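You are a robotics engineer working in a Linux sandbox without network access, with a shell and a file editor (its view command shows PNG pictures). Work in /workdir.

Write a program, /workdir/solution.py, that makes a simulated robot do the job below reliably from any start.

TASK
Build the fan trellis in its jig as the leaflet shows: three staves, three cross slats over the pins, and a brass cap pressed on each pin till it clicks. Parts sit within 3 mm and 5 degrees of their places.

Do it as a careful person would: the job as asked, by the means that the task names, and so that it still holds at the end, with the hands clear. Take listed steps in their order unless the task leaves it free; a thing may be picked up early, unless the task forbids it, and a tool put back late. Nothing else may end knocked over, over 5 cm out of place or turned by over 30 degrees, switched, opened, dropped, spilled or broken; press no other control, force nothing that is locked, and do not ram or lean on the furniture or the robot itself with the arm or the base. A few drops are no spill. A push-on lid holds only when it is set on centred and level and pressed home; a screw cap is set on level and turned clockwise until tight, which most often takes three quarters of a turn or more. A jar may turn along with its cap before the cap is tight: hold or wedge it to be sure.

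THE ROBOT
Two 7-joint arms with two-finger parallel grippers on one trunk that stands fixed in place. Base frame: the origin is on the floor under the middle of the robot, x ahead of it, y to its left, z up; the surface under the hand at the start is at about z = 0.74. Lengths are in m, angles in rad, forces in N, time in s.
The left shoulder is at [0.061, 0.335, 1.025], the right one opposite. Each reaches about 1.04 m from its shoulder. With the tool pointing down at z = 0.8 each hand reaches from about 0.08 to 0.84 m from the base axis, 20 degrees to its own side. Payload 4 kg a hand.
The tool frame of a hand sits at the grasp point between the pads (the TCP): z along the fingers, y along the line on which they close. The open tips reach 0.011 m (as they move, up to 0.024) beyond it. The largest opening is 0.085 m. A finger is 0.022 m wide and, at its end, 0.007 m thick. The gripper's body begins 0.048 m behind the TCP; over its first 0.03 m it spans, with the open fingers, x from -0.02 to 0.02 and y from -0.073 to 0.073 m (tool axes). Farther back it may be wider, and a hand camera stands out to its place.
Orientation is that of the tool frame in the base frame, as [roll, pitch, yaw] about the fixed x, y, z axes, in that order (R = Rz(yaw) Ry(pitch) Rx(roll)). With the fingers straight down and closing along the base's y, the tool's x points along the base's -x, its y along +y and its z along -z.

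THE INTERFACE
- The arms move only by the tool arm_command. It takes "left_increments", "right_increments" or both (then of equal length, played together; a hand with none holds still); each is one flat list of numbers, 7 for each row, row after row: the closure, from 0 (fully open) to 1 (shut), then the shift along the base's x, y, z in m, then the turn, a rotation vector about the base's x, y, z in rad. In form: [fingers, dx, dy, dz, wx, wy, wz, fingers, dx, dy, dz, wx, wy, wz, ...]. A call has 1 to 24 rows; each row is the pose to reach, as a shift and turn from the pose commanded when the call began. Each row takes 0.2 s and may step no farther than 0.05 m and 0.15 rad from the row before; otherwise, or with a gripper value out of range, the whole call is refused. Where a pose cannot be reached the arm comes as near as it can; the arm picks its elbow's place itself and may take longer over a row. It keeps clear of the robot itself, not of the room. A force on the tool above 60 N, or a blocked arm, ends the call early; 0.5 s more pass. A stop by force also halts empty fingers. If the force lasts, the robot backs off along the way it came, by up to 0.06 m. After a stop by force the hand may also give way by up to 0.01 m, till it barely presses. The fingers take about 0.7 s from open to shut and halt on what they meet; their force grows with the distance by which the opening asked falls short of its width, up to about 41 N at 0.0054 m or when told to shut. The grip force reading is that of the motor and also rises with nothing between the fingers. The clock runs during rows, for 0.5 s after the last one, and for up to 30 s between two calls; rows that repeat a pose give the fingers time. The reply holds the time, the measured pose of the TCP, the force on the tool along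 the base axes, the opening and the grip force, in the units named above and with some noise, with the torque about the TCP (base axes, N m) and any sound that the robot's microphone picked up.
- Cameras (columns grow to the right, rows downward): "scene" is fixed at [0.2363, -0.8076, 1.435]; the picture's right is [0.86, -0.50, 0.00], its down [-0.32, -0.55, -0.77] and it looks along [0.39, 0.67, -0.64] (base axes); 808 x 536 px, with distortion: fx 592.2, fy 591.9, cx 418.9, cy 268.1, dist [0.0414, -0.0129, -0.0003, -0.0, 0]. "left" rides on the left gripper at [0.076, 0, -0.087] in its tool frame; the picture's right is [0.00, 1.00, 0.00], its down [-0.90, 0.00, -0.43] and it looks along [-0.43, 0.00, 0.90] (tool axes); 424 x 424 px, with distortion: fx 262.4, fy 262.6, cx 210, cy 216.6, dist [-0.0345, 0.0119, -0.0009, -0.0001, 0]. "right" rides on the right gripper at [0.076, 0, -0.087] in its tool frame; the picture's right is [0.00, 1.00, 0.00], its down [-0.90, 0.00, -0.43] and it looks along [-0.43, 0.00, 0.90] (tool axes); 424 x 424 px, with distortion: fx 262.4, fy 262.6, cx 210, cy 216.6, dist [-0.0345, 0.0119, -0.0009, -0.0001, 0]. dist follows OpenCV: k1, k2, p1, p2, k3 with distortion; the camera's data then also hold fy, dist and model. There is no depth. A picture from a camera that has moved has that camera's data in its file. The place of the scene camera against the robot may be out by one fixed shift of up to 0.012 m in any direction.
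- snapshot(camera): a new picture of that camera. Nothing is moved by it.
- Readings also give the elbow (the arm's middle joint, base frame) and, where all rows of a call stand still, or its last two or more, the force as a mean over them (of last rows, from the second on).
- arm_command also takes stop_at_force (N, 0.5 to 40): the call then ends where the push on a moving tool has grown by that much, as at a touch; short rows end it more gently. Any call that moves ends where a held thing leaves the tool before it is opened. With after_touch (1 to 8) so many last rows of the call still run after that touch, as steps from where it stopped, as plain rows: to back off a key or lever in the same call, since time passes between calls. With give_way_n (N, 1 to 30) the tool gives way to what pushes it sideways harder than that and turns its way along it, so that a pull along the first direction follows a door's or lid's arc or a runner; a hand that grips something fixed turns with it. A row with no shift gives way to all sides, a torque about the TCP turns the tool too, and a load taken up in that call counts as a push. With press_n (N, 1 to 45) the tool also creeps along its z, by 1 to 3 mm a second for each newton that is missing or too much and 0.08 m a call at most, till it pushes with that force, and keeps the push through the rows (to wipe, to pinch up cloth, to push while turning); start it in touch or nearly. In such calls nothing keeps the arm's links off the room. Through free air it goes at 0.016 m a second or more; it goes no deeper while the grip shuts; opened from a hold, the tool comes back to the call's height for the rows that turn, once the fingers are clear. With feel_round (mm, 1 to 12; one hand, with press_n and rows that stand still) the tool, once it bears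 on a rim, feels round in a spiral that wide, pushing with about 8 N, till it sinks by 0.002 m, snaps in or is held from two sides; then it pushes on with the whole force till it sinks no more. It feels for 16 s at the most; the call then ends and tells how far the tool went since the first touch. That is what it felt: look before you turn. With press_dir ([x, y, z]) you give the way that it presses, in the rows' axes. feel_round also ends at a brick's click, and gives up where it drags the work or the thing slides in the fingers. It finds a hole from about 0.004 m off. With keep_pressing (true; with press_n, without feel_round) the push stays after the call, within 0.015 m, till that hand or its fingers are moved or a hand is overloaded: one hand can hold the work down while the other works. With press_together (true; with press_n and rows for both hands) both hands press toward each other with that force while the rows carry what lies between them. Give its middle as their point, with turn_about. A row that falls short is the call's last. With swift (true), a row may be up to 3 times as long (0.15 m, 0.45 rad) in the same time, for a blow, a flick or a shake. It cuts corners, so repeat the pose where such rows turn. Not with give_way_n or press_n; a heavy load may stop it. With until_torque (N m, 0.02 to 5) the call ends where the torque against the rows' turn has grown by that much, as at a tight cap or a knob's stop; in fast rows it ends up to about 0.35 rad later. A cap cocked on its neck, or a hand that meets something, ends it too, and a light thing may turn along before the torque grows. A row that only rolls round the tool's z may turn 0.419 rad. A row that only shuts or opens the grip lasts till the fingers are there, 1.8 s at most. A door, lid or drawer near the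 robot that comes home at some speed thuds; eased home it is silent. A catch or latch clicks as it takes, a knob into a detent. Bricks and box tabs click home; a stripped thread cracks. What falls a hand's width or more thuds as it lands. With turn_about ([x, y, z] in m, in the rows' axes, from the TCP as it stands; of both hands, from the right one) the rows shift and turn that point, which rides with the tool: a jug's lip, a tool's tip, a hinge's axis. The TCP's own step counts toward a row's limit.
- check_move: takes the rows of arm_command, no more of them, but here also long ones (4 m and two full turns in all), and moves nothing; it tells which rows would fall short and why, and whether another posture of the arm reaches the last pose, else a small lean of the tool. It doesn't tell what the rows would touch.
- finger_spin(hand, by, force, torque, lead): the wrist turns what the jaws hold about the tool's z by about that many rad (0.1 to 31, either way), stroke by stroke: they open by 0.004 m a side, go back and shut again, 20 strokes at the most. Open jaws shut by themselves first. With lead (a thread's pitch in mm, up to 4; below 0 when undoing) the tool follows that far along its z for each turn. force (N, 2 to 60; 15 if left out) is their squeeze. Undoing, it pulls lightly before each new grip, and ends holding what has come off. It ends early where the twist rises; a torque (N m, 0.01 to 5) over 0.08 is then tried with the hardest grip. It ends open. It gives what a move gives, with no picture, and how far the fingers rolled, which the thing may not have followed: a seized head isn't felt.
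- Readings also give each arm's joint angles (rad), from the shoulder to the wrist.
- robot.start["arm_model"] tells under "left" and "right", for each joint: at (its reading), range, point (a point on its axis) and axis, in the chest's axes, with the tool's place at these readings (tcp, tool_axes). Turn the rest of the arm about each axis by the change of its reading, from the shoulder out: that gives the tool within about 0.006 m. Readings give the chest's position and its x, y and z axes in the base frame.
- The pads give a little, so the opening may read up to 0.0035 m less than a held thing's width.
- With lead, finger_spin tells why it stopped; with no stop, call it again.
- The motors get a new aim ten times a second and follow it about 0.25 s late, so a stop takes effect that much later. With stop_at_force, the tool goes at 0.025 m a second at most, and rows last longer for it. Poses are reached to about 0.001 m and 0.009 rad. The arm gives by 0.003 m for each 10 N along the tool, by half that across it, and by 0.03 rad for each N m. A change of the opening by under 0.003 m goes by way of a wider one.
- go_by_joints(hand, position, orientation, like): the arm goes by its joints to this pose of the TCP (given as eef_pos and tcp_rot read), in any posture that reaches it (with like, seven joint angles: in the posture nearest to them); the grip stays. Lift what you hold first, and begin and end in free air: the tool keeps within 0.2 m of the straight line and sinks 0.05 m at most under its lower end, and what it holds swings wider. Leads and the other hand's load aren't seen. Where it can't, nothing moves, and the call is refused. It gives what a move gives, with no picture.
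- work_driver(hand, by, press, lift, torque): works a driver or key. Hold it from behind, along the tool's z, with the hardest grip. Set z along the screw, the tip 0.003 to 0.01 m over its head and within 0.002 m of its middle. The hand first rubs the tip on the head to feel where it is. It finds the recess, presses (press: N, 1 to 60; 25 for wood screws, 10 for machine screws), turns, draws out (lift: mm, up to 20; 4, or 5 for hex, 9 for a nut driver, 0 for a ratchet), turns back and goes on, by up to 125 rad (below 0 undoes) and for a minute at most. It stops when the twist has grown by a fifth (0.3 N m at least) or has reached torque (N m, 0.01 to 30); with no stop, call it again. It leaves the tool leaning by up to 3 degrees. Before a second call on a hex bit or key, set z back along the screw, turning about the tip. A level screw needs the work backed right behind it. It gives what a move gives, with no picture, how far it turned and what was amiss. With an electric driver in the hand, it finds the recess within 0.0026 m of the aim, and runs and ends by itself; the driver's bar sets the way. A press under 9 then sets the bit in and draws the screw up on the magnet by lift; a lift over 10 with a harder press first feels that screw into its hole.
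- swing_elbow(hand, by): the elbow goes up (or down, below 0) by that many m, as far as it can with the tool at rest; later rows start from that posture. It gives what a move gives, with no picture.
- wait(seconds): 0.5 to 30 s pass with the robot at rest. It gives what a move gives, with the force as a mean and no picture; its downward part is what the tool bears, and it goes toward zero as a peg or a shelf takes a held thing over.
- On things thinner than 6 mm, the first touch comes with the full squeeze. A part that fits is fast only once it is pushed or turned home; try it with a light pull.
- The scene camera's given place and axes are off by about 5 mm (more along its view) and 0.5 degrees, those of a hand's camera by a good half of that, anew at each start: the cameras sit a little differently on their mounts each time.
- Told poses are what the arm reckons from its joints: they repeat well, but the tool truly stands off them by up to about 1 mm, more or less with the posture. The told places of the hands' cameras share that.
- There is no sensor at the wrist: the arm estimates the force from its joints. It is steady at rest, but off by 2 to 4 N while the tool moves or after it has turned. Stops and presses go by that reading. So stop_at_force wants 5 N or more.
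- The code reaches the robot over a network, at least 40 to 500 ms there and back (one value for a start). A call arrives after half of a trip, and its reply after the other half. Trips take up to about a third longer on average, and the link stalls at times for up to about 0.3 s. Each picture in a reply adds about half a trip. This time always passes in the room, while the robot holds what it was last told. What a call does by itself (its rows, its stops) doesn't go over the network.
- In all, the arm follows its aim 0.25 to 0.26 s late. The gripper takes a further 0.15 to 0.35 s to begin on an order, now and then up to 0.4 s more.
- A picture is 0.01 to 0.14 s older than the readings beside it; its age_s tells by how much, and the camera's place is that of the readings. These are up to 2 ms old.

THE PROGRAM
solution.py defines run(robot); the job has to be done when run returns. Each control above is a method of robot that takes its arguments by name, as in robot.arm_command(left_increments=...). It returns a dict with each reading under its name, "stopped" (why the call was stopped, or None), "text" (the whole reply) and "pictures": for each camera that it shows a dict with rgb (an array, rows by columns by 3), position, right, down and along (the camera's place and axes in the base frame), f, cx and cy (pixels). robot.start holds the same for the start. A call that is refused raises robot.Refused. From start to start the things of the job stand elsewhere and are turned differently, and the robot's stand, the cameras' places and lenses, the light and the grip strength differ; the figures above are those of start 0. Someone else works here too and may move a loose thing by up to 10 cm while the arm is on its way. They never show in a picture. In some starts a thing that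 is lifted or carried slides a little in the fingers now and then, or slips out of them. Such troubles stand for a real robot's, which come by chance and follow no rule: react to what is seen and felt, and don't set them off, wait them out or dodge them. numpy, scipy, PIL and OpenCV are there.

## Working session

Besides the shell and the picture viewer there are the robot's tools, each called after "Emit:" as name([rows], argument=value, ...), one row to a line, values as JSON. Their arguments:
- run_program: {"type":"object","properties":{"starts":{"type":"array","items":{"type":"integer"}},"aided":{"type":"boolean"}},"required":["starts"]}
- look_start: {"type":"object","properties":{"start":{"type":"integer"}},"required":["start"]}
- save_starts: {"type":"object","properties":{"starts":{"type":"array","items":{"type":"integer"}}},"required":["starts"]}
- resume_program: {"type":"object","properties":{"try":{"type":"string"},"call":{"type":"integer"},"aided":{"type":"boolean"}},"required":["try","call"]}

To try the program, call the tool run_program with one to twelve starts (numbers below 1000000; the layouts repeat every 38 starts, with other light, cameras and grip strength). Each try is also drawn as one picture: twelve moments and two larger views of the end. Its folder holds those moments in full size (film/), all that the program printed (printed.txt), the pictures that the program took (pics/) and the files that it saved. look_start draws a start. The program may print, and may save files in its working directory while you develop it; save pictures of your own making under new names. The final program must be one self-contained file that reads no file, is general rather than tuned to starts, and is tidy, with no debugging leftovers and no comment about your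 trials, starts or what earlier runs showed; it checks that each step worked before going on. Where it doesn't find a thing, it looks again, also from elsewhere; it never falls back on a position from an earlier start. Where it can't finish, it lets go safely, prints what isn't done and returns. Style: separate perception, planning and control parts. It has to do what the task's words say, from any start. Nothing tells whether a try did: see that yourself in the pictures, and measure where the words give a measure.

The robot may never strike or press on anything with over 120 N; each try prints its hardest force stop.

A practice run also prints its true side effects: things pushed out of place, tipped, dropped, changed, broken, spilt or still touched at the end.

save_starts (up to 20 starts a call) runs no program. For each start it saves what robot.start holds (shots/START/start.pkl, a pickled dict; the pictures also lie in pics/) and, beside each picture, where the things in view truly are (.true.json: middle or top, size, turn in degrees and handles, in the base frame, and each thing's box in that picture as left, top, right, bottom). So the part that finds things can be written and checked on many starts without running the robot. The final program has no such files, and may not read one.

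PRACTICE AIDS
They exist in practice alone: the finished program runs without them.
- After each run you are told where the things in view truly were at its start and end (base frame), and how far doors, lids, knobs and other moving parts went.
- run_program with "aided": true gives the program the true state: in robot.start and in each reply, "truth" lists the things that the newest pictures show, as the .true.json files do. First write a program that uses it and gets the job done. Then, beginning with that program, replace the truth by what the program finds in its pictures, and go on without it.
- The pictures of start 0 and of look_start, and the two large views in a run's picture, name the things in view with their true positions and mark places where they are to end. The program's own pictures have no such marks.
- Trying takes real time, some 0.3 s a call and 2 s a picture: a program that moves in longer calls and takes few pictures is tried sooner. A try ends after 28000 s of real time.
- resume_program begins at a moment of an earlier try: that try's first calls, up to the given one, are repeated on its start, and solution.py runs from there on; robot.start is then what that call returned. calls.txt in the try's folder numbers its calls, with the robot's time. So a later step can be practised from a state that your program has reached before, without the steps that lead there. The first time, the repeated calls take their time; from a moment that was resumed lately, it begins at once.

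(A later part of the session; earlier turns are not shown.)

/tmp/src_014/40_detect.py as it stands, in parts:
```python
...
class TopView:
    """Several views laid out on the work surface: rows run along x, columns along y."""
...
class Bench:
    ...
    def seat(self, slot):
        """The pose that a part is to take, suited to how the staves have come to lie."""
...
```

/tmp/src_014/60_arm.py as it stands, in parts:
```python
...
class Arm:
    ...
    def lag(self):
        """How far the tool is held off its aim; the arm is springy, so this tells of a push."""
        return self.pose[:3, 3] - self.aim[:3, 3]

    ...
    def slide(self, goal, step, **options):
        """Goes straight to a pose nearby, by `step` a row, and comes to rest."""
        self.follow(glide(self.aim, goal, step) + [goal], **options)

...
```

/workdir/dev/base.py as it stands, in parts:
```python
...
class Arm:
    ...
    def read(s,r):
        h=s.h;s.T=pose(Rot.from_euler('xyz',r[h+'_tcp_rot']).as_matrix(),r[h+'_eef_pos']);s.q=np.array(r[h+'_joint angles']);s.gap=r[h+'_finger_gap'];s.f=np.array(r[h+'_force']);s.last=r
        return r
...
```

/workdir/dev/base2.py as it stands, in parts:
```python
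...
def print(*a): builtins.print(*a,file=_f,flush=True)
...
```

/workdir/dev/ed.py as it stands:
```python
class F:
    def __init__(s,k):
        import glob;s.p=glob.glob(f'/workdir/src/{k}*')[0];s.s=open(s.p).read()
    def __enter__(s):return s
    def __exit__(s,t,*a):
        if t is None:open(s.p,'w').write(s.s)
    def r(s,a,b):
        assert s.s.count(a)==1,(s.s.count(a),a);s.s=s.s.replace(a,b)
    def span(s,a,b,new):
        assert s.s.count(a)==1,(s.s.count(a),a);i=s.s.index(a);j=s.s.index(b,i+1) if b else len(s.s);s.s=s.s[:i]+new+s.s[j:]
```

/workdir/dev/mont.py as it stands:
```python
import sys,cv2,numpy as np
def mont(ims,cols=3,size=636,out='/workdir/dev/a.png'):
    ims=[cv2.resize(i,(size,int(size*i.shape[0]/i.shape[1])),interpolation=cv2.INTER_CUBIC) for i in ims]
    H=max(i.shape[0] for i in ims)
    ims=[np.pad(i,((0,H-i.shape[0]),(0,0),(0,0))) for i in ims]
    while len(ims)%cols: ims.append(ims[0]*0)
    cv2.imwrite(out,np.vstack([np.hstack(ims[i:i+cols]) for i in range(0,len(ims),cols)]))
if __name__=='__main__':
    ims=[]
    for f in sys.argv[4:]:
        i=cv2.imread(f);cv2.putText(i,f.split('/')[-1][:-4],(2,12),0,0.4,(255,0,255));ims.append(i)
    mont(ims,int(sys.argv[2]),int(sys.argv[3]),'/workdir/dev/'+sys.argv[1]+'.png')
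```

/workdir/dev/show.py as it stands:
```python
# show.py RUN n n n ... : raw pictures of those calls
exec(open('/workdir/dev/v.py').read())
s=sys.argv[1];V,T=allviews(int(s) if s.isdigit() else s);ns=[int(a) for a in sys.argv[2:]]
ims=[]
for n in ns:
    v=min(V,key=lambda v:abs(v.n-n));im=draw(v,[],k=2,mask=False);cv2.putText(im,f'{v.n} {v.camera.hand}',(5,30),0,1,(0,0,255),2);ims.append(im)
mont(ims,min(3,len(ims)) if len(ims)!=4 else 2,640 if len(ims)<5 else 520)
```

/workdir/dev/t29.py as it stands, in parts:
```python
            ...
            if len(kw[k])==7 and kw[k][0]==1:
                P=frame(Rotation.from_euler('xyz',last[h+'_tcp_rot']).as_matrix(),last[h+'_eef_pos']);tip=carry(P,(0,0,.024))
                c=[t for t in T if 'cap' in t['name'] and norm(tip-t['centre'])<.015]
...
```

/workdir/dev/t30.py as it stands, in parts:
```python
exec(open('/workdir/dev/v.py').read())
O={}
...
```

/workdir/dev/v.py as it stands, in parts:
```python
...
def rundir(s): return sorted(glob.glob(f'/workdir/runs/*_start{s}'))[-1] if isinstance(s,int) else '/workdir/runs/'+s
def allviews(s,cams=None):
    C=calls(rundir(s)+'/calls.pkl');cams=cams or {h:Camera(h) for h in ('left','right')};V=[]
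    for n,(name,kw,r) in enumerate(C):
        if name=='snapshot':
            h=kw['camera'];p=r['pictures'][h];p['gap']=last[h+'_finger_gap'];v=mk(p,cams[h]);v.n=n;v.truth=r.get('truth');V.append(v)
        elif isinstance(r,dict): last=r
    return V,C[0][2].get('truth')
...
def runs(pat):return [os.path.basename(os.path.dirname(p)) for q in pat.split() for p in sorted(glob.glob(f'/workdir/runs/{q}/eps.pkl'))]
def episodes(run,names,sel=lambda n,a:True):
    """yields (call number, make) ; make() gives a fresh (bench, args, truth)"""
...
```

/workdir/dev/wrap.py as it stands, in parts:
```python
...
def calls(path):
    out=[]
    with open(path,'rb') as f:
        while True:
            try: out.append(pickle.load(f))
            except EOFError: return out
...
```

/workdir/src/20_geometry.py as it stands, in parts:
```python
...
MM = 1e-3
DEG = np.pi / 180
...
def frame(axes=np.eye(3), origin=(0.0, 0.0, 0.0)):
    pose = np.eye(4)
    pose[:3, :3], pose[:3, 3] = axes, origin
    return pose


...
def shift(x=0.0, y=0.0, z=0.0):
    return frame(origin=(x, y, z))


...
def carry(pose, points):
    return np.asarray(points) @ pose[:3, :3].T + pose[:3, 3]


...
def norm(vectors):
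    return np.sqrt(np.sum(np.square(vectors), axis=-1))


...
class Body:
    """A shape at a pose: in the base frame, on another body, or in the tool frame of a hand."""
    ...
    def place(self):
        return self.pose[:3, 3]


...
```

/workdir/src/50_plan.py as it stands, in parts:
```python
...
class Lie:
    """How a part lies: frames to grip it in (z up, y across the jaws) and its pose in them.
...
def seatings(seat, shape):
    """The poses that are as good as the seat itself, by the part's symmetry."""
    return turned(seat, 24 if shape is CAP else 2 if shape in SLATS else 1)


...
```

```bash
cd /workdir; cat > dev/t32.py <<'E'
# how far did drags truly move things
exec(open('/workdir/dev/v.py').read())
import re
for r in runs(sys.argv[1]):
    L=[l for l in open(rundir(r)+'/log.txt') if 'DRAGGED' in l]
    if not L:continue
    C=calls(rundir(r)+'/calls.pkl')
    for l in L[:int((sys.argv+[4])[2])]:
        n=int(l[1:].split()[0]);name,kw,x=C[n-1];h=[k for k in kw if 'incr' in k][0].split('_')[0]
        P=frame(Rotation.from_euler('xyz',x[h+'_tcp_rot']).as_matrix(),x[h+'_eef_pos']);tip=carry(P,(0,0,.024))
        def near(rng):
            for i in rng:
                T=[t for t in (C[i][2].get('truth') or [] if C[i][0]=='snapshot' else []) if any(k in t['name'] for k in('cap','stave','slat')) and norm(tip-t['centre'])<.04]
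                if T:return min(T,key=lambda t:norm(tip-t['centre']))
        a,b=near(range(n,0,-1)),near(range(n,len(C)))
        print(r[4:],l.strip(),'lean %.0f'%(np.arccos(-P[2,2])/DEG),a['name'][:7],a['tilt'],'tip',(tip-a['centre'])/MM,'moved',b and (np.subtract(b['centre'],a['centre'])/MM,b['tilt']))
E
python dev/t32.py '014_*' | sed 's/array//'
```

```text
start59 [579 1020s] DRAGGED [-23.1 -9.6 0.0] [-0.5 -1.2 0.1] lean 0 brass d 90 tip [-2.24 -2.55  9.8 ] moved (([-12.,  -4.,   0.]), 90)
start60 [88 201s] DRAGGED [5.7 -13.9 0.0] [0.1 -0.1 0.7] lean 0 notched 3 tip [ 1.44 -3.27  7.8 ] moved (([  4., -11.,   1.]), 3)
start60 [445 875s] DRAGGED [17.7 -17.7 0.0] [0.0 -0.4 -0.3] lean 0 brass d 3 tip [ 1.79 -2.36  7.9 ] moved (([  1., -18., -18.]), 90)
start60 [639 1230s] DRAGGED [23.1 -9.6 0.0] [0.1 0.6 -0.4] lean 0 brass d 87 tip [ 4.4  -0.21  7.5 ] moved (([1., 1., 0.]), 90)
start60 [780 1501s] DRAGGED [23.1 -9.6 0.0] [-0.2 0.9 -0.1] lean 1 brass d 87 tip [4.33 0.07 7.6 ] moved (([ 9., -4.,  1.]), 154)
start61 [212 431s] DRAGGED [-9.6 -23.1 0.0] [1.2 -0.0 3.0] lean 0 pinned  4 tip [-1.49 -3.05 -3.5 ] moved (([-3., -1.,  0.]), 3)
start61 [256 514s] DRAGGED [-9.6 -23.1 0.0] [-0.4 0.1 -0.1] lean 0 pinned  3 tip [-1.68 -2.86 -4.  ] moved (([ -6., -17.,  -4.]), 5)
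start61 [353 696s] DRAGGED [-10.6 10.6 0.0] [1.1 -0.4 1.5] lean 0 pinned  5 tip [-2.14  6.17 -4.2 ] moved (([-8.,  0., -4.]), 35)
start67 [179 392s] DRAGGED [-17.7 -17.7 0.0] [1.9 0.1 5.0] lean 0 pinned  9 tip [-2.83 -4.84 -2.  ] moved (([-18., -18.,   3.]), 4)
start67 [230 504s] DRAGGED [-9.6 -23.1 0.0] [1.8 1.0 3.7] lean 0 pinned  4 tip [-1.97 -2.81 -2.8 ] moved (([ -8., -22.,   2.]), 4)
start69 [288 512s] DRAGGED [5.7 13.9 0.0] [-0.3 0.3 0.2] lean 0 brass d 87 tip [1.3  4.04 7.3 ] moved (([-1.,  0.,  0.]), 90)
start69 [302 544s] DRAGGED [5.7 13.9 0.0] [0.5 0.0 0.3] lean 0 brass d 90 tip [2.88 4.64 6.8 ] moved (([ 2., 13.,  0.]), 180)
start69 [556 1039s] DRAGGED [5.7 13.9 0.0] [0.6 1.9 2.4] lean 0 brass d 0 tip [0.55 3.59 7.5 ] moved (([-1.,  2.,  0.]), 0)
start71 [424 866s] DRAGGED [-5.7 -5.7 0.0] [1.0 0.2 2.4] lean 0 brass d 87 tip [-3.42 -3.77  6.8 ] moved (([0., 1., 0.]), 90)
start71 [532 1100s] DRAGGED [-17.7 -17.7 0.0] [0.1 -0.2 0.7] lean 0 brass d 0 tip [-2.7  -4.22  7.8 ] moved (([-22.,   8.,  -9.]), 90)
start73 [370 702s] DRAGGED [23.1 9.6 0.0] [0.3 -0.3 0.0] lean 0 long cr 8 tip [4.42 2.24 4.7 ] moved (([ 8.,  1., -3.]), 4)
start78 [214 475s] DRAGGED [-9.6 -23.1 0.0] [0.2 -0.1 0.6] lean 0 pinned  90 tip [-0.22  4.46  6.9 ] moved (([-2., -7., -6.]), 103)
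start78 [325 712s] DRAGGED [-9.6 -23.1 0.0] [0.3 0.3 0.8] lean 0 pinned  0 tip [-1.3 -4.3 -3. ] moved (([ -8., -21.,   0.]), 0)
start78 [723 1566s] DRAGGED [-7.4 -3.1 0.0] [0.1 0.7 1.5] lean 0 brass d 180 tip [-2.81 -0.95  7.9 ] moved (([0., 0., 0.]), 180)
start78 [735 1615s] DRAGGED [-8.0 0.0 0.0] [0.7 0.6 1.6] lean 0 brass d 180 tip [-3.39  0.1   7.9 ] moved (([0., 0., 0.]), 180)
```

```bash
cd /workdir; cat > /tmp/e.py <<'E'
exec(open('/workdir/dev/ed.py').read())
with F('70') as f:
    f.r("""        arm.slide(shift(z=-self.POISE - 2 * MM) @ arm.aim, 2 * MM)
""","""        for depth in (self.POISE + 1 * MM, *[1.5 * MM] * 4):
            arm.slide(shift(z=-depth) @ arm.aim, 2 * MM)
            if arm.lag[2] > 1.2 * MM:
                break
""")
E
python /tmp/e.py; dev/lg 014_start60 430 830 130 | grep -vE 'survey|in slot|track' | head -70; python dev/show.py 014_start60 451 456 588 650
```

```text
[437 858s] accept cap 0.82 0.83 78 <cap e[-0.5 0.5 0.6] t6/3>
[437 858s] FORCED DRAG [422.5 -193.5 765.9]
[445 875s] DRAGGED [17.7 -17.7 0.0] [0.0 -0.4 -0.3]
[446 877s] expected [434.8 -205.9 765.9]
[453 894s] accept cap 0.75 0.69 85 <cap e[0.8 0.8 2.2] t90/90>
[453 894s] plan inf None
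[453 894s] plan inf None
[453 894s] plan 1.92 right 1.20 9.00 0.028 [6.1 0.0 19.6]
[456 907s] accept cap 0.75 0.68 87.3 <cap e[0.9 0.8 1.5] t90/90>
[458 911s] down [-0.3 -0.4 0.1]
[459 913s] grip 18.5 [-0.2 -0.4 0.3]
[460 914s] SAY right cap of the short slat: the fingers did not close on the cap
[494 973s] accept cap 0.80 0.68 60.9 <cap e[0.1 0.9 1.3] t3/0>
[494 973s] plan 1.28 right 0.20 9.00 0.028 [-3.1 0.0 19.6]
[496 978s] accept cap 0.82 0.83 78.3 <cap e[0.1 0.9 1.5] t3/0>
[498 982s] down [-0.2 1.0 0.6]
[499 983s] grip 14.7 [-0.1 1.0 0.8]
[503 990s] load 0.85 136 [-0.4 -0.0 0.1 -0.0 -0.0 -0.0] <cap e[-0.9 0.5 0.9] t3/3>
[503 990s] pin 0.62 0.0755 [-0.5 -0.1 0.0]
[508 997s] entered [0.1 -0.3 -0.1]
[511 1001s] grip 14.7 [0.1 -0.0 0.1]
[516 1007s] press [1.1 0.7 -6.3] [2.4 1.4 8.8] [0.8 1.5 9.6] 1
[519 1012s] BUILT left cap of the long slat
[525 1024s] accept cap 0.66 0.70 61.5 <cap e[-0.0 -0.2 0.4] t2/0>
[525 1024s] plan 0.43 right 0 0 0.028 [-0.0 -0.0 19.1]
[528 1031s] accept cap 0.66 0.63 83.6 <cap e[-0.2 -0.1 0.9] t3/0>
[530 1035s] down [0.6 -0.3 0.6]
[531 1036s] grip 14.7 [0.7 -0.3 0.7]
[535 1043s] load 0.82 119 [-0.2 0.0 0.2 -0.0 -0.0 -0.0] <cap e[0.2 -0.1 0.2] t3/3>
[535 1043s] pin 0.51 0.0438 [-0.0 0.2 0.1]
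[540 1050s] entered [0.1 -0.3 0.5]
[543 1054s] grip 14.7 [0.1 0.2 0.4]
[546 1058s] press [0.5 0.2 -1.5] [0.4 0.4 7.9] [-2.0 -0.7 12.5] 1
[549 1062s] BUILT right cap of the short slat
[555 1073s] accept cap 0.70 0.77 61.1 <cap e[0.5 0.0 0.3] t2/0>
[555 1073s] plan 0.45 right 0 0 0.028 [0.0 0.0 19.1]
[558 1082s] accept cap 0.70 0.69 83.4 <cap e[0.4 0.2 0.7] t2/0>
[560 1085s] down [0.5 0.1 -0.1]
[561 1087s] grip 14.7 [0.7 0.1 0.1]
[565 1094s] load 0.87 133 [-0.9 0.0 0.1 -0.0 -0.0 -0.0] <cap e[-0.2 -0.5 0.3] t3/3>
[565 1094s] pin 0.46 0.0353 [-0.5 0.5 0.0]
[571 1102s] entered [-0.2 -0.3 0.2]
[574 1106s] grip 14.7 [0.0 -0.3 0.3]
[578 1111s] press [1.4 0.1 -3.5] [2.9 -0.1 8.8] [1.6 -1.0 12.4] 1
[581 1116s] BUILT right cap of the medium slat
[587 1126s] accept cap 0.73 0.68 68.4 <cap e[0.2 0.2 0.1] t88/87>
[587 1126s] plan inf None
[587 1126s] plan inf None
[587 1126s] plan 1.62 right 1.20 9.00 0.028 [6.1 0.0 19.6]
[590 1139s] accept cap 0.72 0.69 87.1 <cap e[-0.1 0.3 1.1] t88/87>
[592 1142s] down [0.6 0.4 0.9]
[593 1144s] grip 18.5 [0.8 0.4 1.0]
[594 1145s] SAY right cap of the long slat: the fingers did not close on the cap
[631 1213s] accept cap 0.78 0.75 63.7 <cap e[0.1 1.1 1.2] t88/87>
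[639 1230s] DRAGGED [23.1 -9.6 0.0] [0.1 0.6 -0.4]
[647 1248s] accept cap 0.78 0.70 71.2 <cap e[0.2 0.7 0.9] t91/90>
[647 1248s] plan inf None
[647 1248s] plan inf None
[647 1248s] plan 2.30 right 1.81 18 0.028 [-9.4 -0.0 19.8]
[650 1260s] accept cap 0.74 0.66 88.7 <cap e[0.1 0.7 1.5] t91/90>
[652 1264s] down [0.4 -0.4 0.8]
[653 1265s] grip 18.9 [0.4 -0.5 1.2]
[654 1267s] SAY right cap of the long slat: the fingers did not close on the cap
[687 1321s] accept cap 0.72 0.70 69 <cap e[1.1 -0.2 -0.8] t90/87>
[687 1321s] plan inf None
[687 1321s] plan inf None
[687 1321s] plan 2.33 right 1.81 18 0.028 [-9.4 -0.0 19.8]
[690 1334s] accept cap 0.68 0.66 88.4 <cap e[0.7 0.1 1.2] t90/87>
[692 1338s] down [0.5 -0.7 0.4]
[693 1339s] grip 18.5 [0.7 -0.9 0.4]
```

View /workdir/dev/a.png

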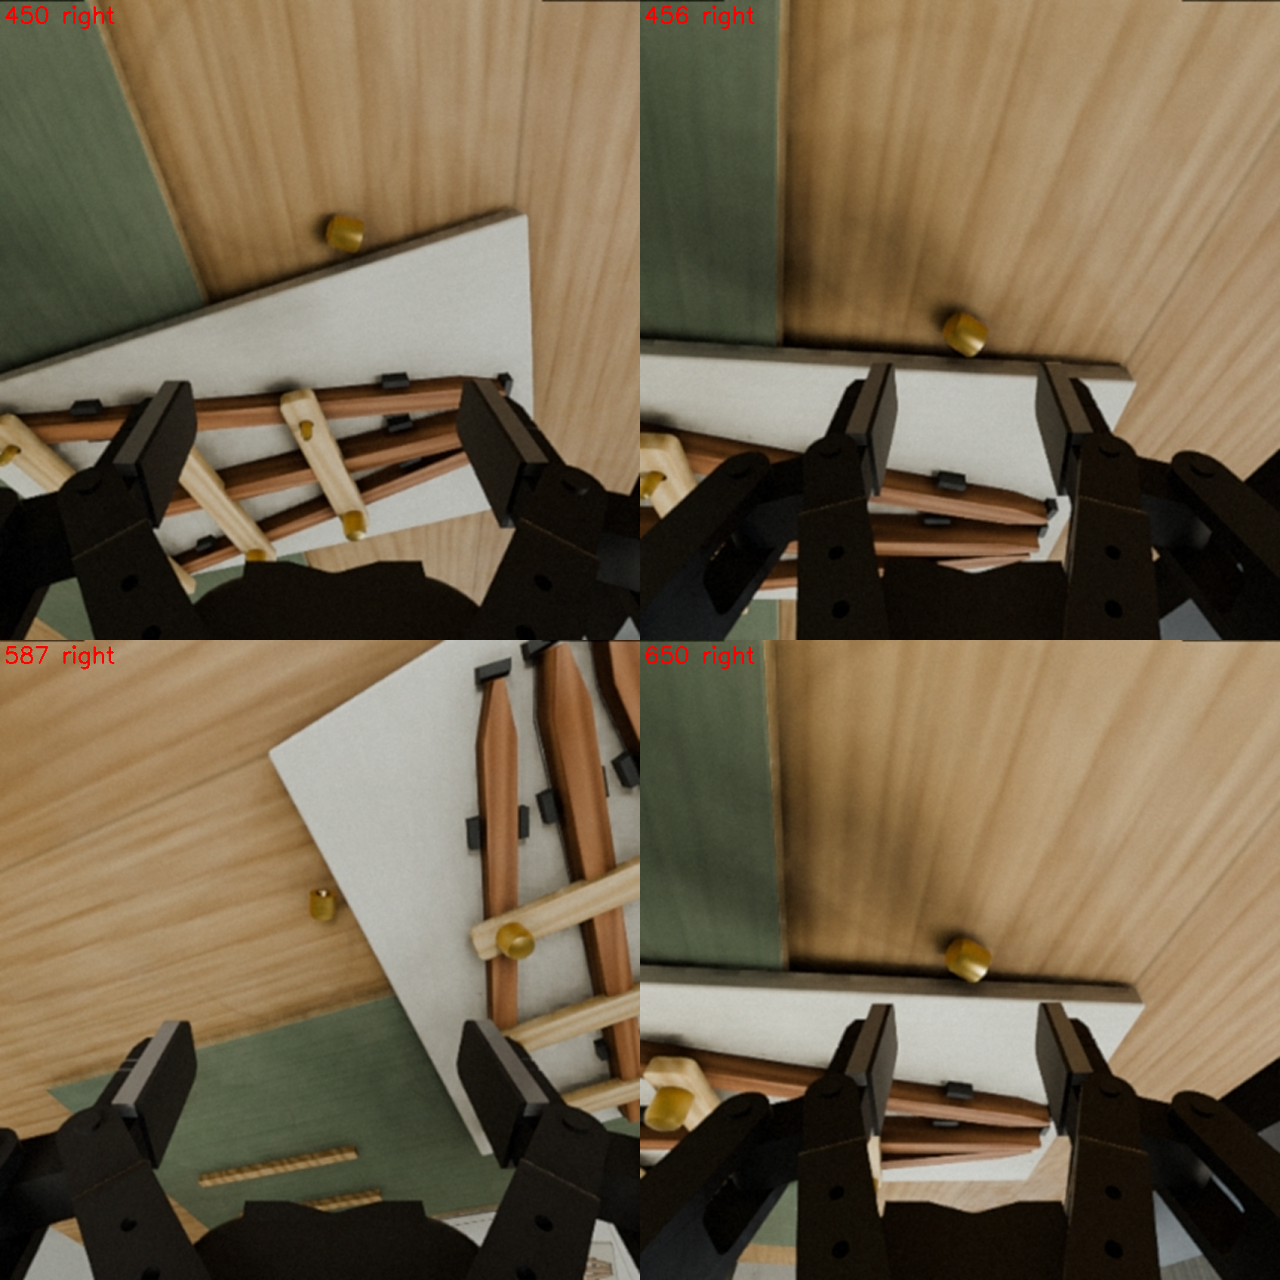

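```bash
cd /workdir; cat > /tmp/e.py <<'E'
exec(open('/workdir/dev/ed.py').read())
with F('50') as f:
    f.r('''    `tip` turns such a frame so that the part lies a side nearer to upright.
    """

    def __init__(self, part):
        pose, self.needs_both_hands = part.pose, False
''','''    `tip` turns such a frame so that the part lies a side nearer to upright.
    `excess` is by how much it may prove wider between the jaws than its shape is.
    """

    def __init__(self, part, excess=2.5 * MM):
        pose, self.excess, self.needs_both_hands = part.pose, excess, False
''')
    f.r("""    seats, righted = seatings(bench.seat(slot), part.shape), Lie(Body(part.shape, shift(*part.place)))
""","""    seats = seatings(bench.seat(slot), part.shape)
    righted = Lie(Body(part.shape, shift(*part.place)), excess=7 * MM)
""")
with F('60') as f:
    f.r("self.gap - grasp.width < 2.5 * MM:","self.gap - grasp.width < lie.excess:")
E
python /tmp/e.py; dev/lg 014_start61 200 370 210 | grep -vE 'in slot|track|slat\?' | head -70; python dev/show.py 014_start61 215 217 261 264
```

```text
[204 398s] stave? 0.59 0.84 302 <pinned e[0.5 0.7 1.1] t2/4>
[204 398s] stave? 0.34 0.22 -113 <pinned e[5.1 -5.0 13.8] t4/0>
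[204 398s] stave? 0.29 0.21 -246 <pinned NONE [599.6 -27.9 787.1]>
[204 398s] stave? 0.27 0.15 -188 <pinned NONE [797.3 20.9 775.9]>
[204 398s] stave? 0.26 0.16 -218 <pinned NONE [777.0 -55.3 778.2]>
[204 398s] stave? 0.25 0.19 -243 <pinned NONE [647.2 -64.4 787.2]>
[204 398s] survey <board e[0.6 1.2 0.9] t0/0> <jig e[0.1 1.6 -0.3] t0/0> <notched e[0.2 1.8 0.7] t0/0> <pinned e[0.6 0.9 0.2] t0/0> <short e[0.4 2.0 0.1] t0/0> <medium e[0.4 2.2 0.1] t0/0> <long e[0.9 1.8 0.1] 
[208 419s] accept pinned stave 0.83 0.79 452 <pinned e[-0.3 0.8 0.4] t2/4>
[208 419s] FORCED DRAG [630.9 -45.3 781.6]
[212 431s] DRAGGED [-9.6 -23.1 0.0] [1.2 -0.0 3.0]
[213 432s] expected [624.2 -61.5 781.6]
[217 438s] roll? 0.22 0.22 <pinned e[-1.8 -4.1 0.1] t12/3>
[217 438s] accept pinned stave 0.22 0.21 451 <pinned e[-2.5 -5.9 2.2] t2/3>
[217 438s] SAY right pinned stave: the pinned stave is not where it was
[245 481s] stave? 0.67 0.56 135 <pinned e[1.4 2.5 -4.1] t2/3>
[245 481s] stave? 0.34 0.24 -147 <pinned NONE [647.5 -66.5 791.9]>
[245 481s] stave? 0.27 0.16 -256 <pinned NONE [658.0 -24.8 801.8]>
[245 481s] stave? 0.26 0.17 -137 <pinned NONE [500.8 -53.8 795.2]>
[245 481s] survey <board e[0.6 0.9 0.9] t0/0> <jig e[0.7 2.0 0.3] t0/0> <notched e[1.1 2.2 1.2] t0/0> <pinned e[0.8 1.1 1.1] t0/0> <short e[0.7 1.7 0.3] t0/0> <medium e[0.8 1.7 0.1] t0/0> <long e[0.5 2.0 -0.6] 
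[249 500s] accept pinned stave 0.79 0.76 416 <pinned e[-0.0 0.9 0.6] t1/3>
[249 500s] FORCED DRAG [628.2 -46.2 781.9]
[256 514s] DRAGGED [-9.6 -23.1 0.0] [-0.4 0.1 -0.1]
[257 516s] expected [621.5 -62.3 781.9]
[261 522s] roll? 0.19 0.24 <pinned e[0.2 3.6 -3.2] t11/5>
[261 522s] accept pinned stave 0.24 0.28 303 <pinned e[0.2 3.6 -3.2] t11/5>
[261 522s] SAY right pinned stave: the pinned stave is not where it was
[288 561s] survey <board e[0.5 0.9 0.9] t0/0> <jig e[0.3 2.0 -0.1] t0/0> <notched e[0.3 1.7 0.9] t0/0> <pinned e[0.2 1.2 0.5] t0/0> <short e[0.2 2.1 0.4] t0/0> <medium e[0.1 2.0 0.1] t0/0> <long e[0.4 2.0 -0.4]
[288 561s] SAY right pinned stave: no such part is to be seen
[316 613s] stave? 0.44 0.24 -237 <pinned NONE [644.7 -59.0 795.8]>
[316 613s] stave? 0.32 0.15 -248 <pinned NONE [734.0 -56.7 781.1]>
[316 613s] stave? 0.30 0.12 -245 <pinned NONE [648.9 -52.1 791.9]>
[316 613s] stave? 0.27 0.37 -72.4 <notched NONE [727.3 6.4 769.1]>
[316 613s] stave? 0.26 0.24 -269 <pinned NONE [529.0 -62.6 784.3]>
[316 613s] survey <board e[0.5 1.1 0.9] t0/0> <jig e[0.0 1.8 -0.5] t0/0> <notched e[0.1 1.5 0.5] t0/0> <pinned e[0.1 1.0 0.1] t0/0> <short e[0.4 2.1 0.1] t0/0> <medium e[0.3 2.2 -0.1] t0/0> <long e[0.7 1.8 -0.3
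[316 613s] SAY right pinned stave: no such part is to be seen
[342 664s] stave? 0.44 0.78 230 <pinned e[1.0 2.6 0.1] t1/5>
[342 664s] stave? 0.32 0.16 -244 <pinned NONE [736.8 -57.0 782.9]>
[342 664s] stave? 0.31 0.11 -264 <pinned NONE [651.5 -51.9 794.6]>
[342 664s] stave? 0.27 0.23 -107 <pinned NONE [641.6 -25.7 792.1]>
[342 664s] survey <board e[0.5 1.0 0.9] t0/0> <jig e[0.2 1.6 0.1] t0/0> <notched e[0.3 1.3 1.1] t0/0> <pinned e[0.2 0.8 0.6] t0/0> <short e[-0.0 2.1 0.0] t0/0> <medium e[0.7 1.9 -0.1] t0/0> <long e[1.2 1.7 -0.4
[346 682s] roll? 0.79 0.79 <pinned e[0.6 1.6 0.8] t10/5>
[346 682s] accept pinned stave 0.79 0.79 409 <pinned e[0.7 2.8 -0.4] t1/5>
[353 696s] DRAGGED [-10.6 10.6 0.0] [1.1 -0.4 1.5]
[358 704s] accept pinned stave 0.69 0.68 398 <pinned e[-0.7 0.1 -3.0] t45/35>
[358 704s] plan inf None
[358 704s] plan 8.14 left 7.41 18 0.032 [-140.5 0.0 17.0]
[361 716s] accept pinned stave 0.57 0.57 298 <pinned e[-0.0 -0.2 -1.2] t45/35>
[363 720s] down [0.1 -0.2 -0.2]
[364 721s] grip 18.4 [0.1 -0.2 -0.0]
[365 726s] SAY right pinned stave: the left arm was stopped: INJECTED DROP
```

View /workdir/dev/a.png

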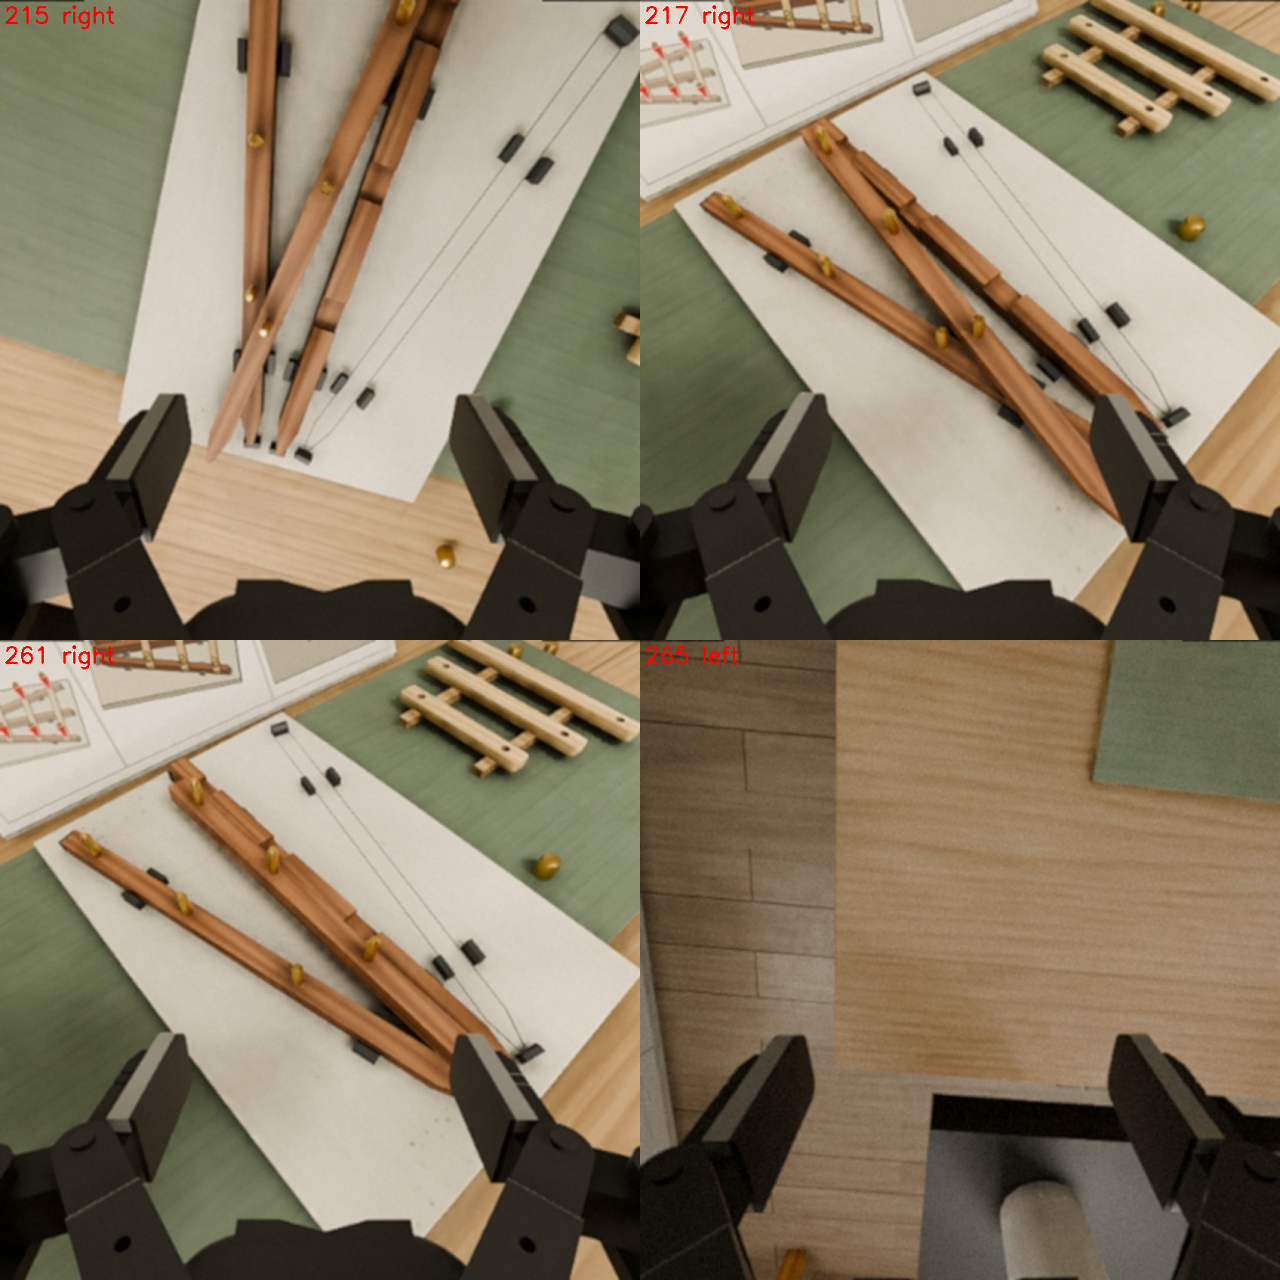

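```bash
cd /workdir; cat > dev/t30.py <<'E'
exec(open('/workdir/dev/v.py').read())
ims=[]
for n,make in episodes('014_start61','find_parts',lambda n,a:n in(288,316,342)):
    B,(top,V),T=make();top=TopView(V);c=((B.jig.place[:2]-top.CORNER)/top.CELL).astype(int)
    im=np.dstack([top.white*.5,top.green*.5+top.dark,top.redwood])[c[0]-100:c[0]+100,c[1]-80:c[1]+80][::-1,::-1]
    ims.append(cv2.resize((im.clip(0,1)*255).astype(np.uint8),None,fx=3,fy=3))
cv2.imwrite('dev/a.png',np.hstack(ims))
E
python dev/t30.py; dev/lg 014_start70 255 400 150 | grep -vE 'in slot|slat\?' | head -60;
```

```text
[266 501s] survey <board e[0.1 0.8 1.0] t0/0> <jig e[-0.0 0.6 0.1] t0/0> <notched e[0.4 0.9 1.1] t0/0> <pinned e[-0.2 0.1 0.7] t0/0> <pinned e[0.2 1.3
[274 522s] accept cap 0.87 0.82 81.4 <cap e[-0.2 0.0 1.1] t1/0>
[274 522s] plan 0.43 right 0 0 0.028 [0.0 0.0 19.1]
[277 530s] accept cap 0.86 0.79 84.4 <cap e[-0.2 0.1 1.1] t1/0>
[279 534s] down [0.1 -0.6 0.2]
[280 536s] grip 14.7 [0.1 -0.5 0.3]
[282 539s] track 0.80 0.80 0.72 <jig e[0.6 -0.1 -0.1] t0/0>
[284 542s] track 0.50 0.43 0.33 <jig e[2.4 0.3 -1.4] t1/0>
[294 559s] track 0.81 0.81 0.72 <jig e[0.5 0.1 -0.4] t1/0>
[296 562s] track 0.51 0.43 0.32 <jig e[1.9 0.4 -0.9] t1/0>
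[306 579s] track 0.80 0.80 0.72 <jig e[0.7 0.1 -0.2] t1/0>
[308 582s] track 0.49 0.40 0.31 <jig e[2.4 0.4 -1.2] t1/0>
[316 595s] SAY left cap of the medium slat: the part does not go in
[318 601s] set down [-0.7 -0.7 0.2]
[347 646s] survey <board e[-0.0 0.9 1.0] t0/0> <jig e[-0.1 0.9 -0.0] t0/0> <notched e[0.9 0.4 1.0] t0/0> <pinned e[-0.2 0.6 0.4] t0/0> <pinned e[-0.3 
[354 663s] accept cap 0.83 0.77 81.7 <cap e[0.0 0.6 0.8] t2/0>
[354 663s] plan 0.43 right 0 0 0.028 [0.0 0.0 19.1]
[357 670s] accept cap 0.84 0.81 85 <cap e[-0.1 0.6 0.9] t3/0>
[359 674s] down [0.1 -0.5 0.4]
[360 675s] grip 14.7 [0.1 -0.5 0.5]
[362 679s] track 0.79 0.79 0.71 <jig e[0.6 0.4 -0.1] t0/0>
[364 681s] track 0.51 0.44 0.34 <jig e[2.2 0.4 -0.9] t1/0>
[374 698s] track 0.79 0.79 0.74 <jig e[0.6 0.3 -0.2] t0/0>
[376 701s] track 0.50 0.42 0.34 <jig e[2.3 0.5 -1.1] t1/0>
[386 718s] track 0.81 0.81 0.72 <jig e[0.8 0.1 -0.2] t1/0>
[388 721s] track 0.78 0.76 0.52 <jig e[0.5 0.2 -0.5] t1/0>
[388 721s] load 0.83 136 [-0.2 0.0 0.0 -0.0 -0.0 -0.0] <cap e[0.4 -0.6 0.9] t0/1>
[388 721s] pin 0.78 0.17 [0.1 -0.1 0.1]
[394 729s] entered [-0.4 0.2 0.1]
[397 733s] grip 14.7 [0.3 0.4 0.1]
```

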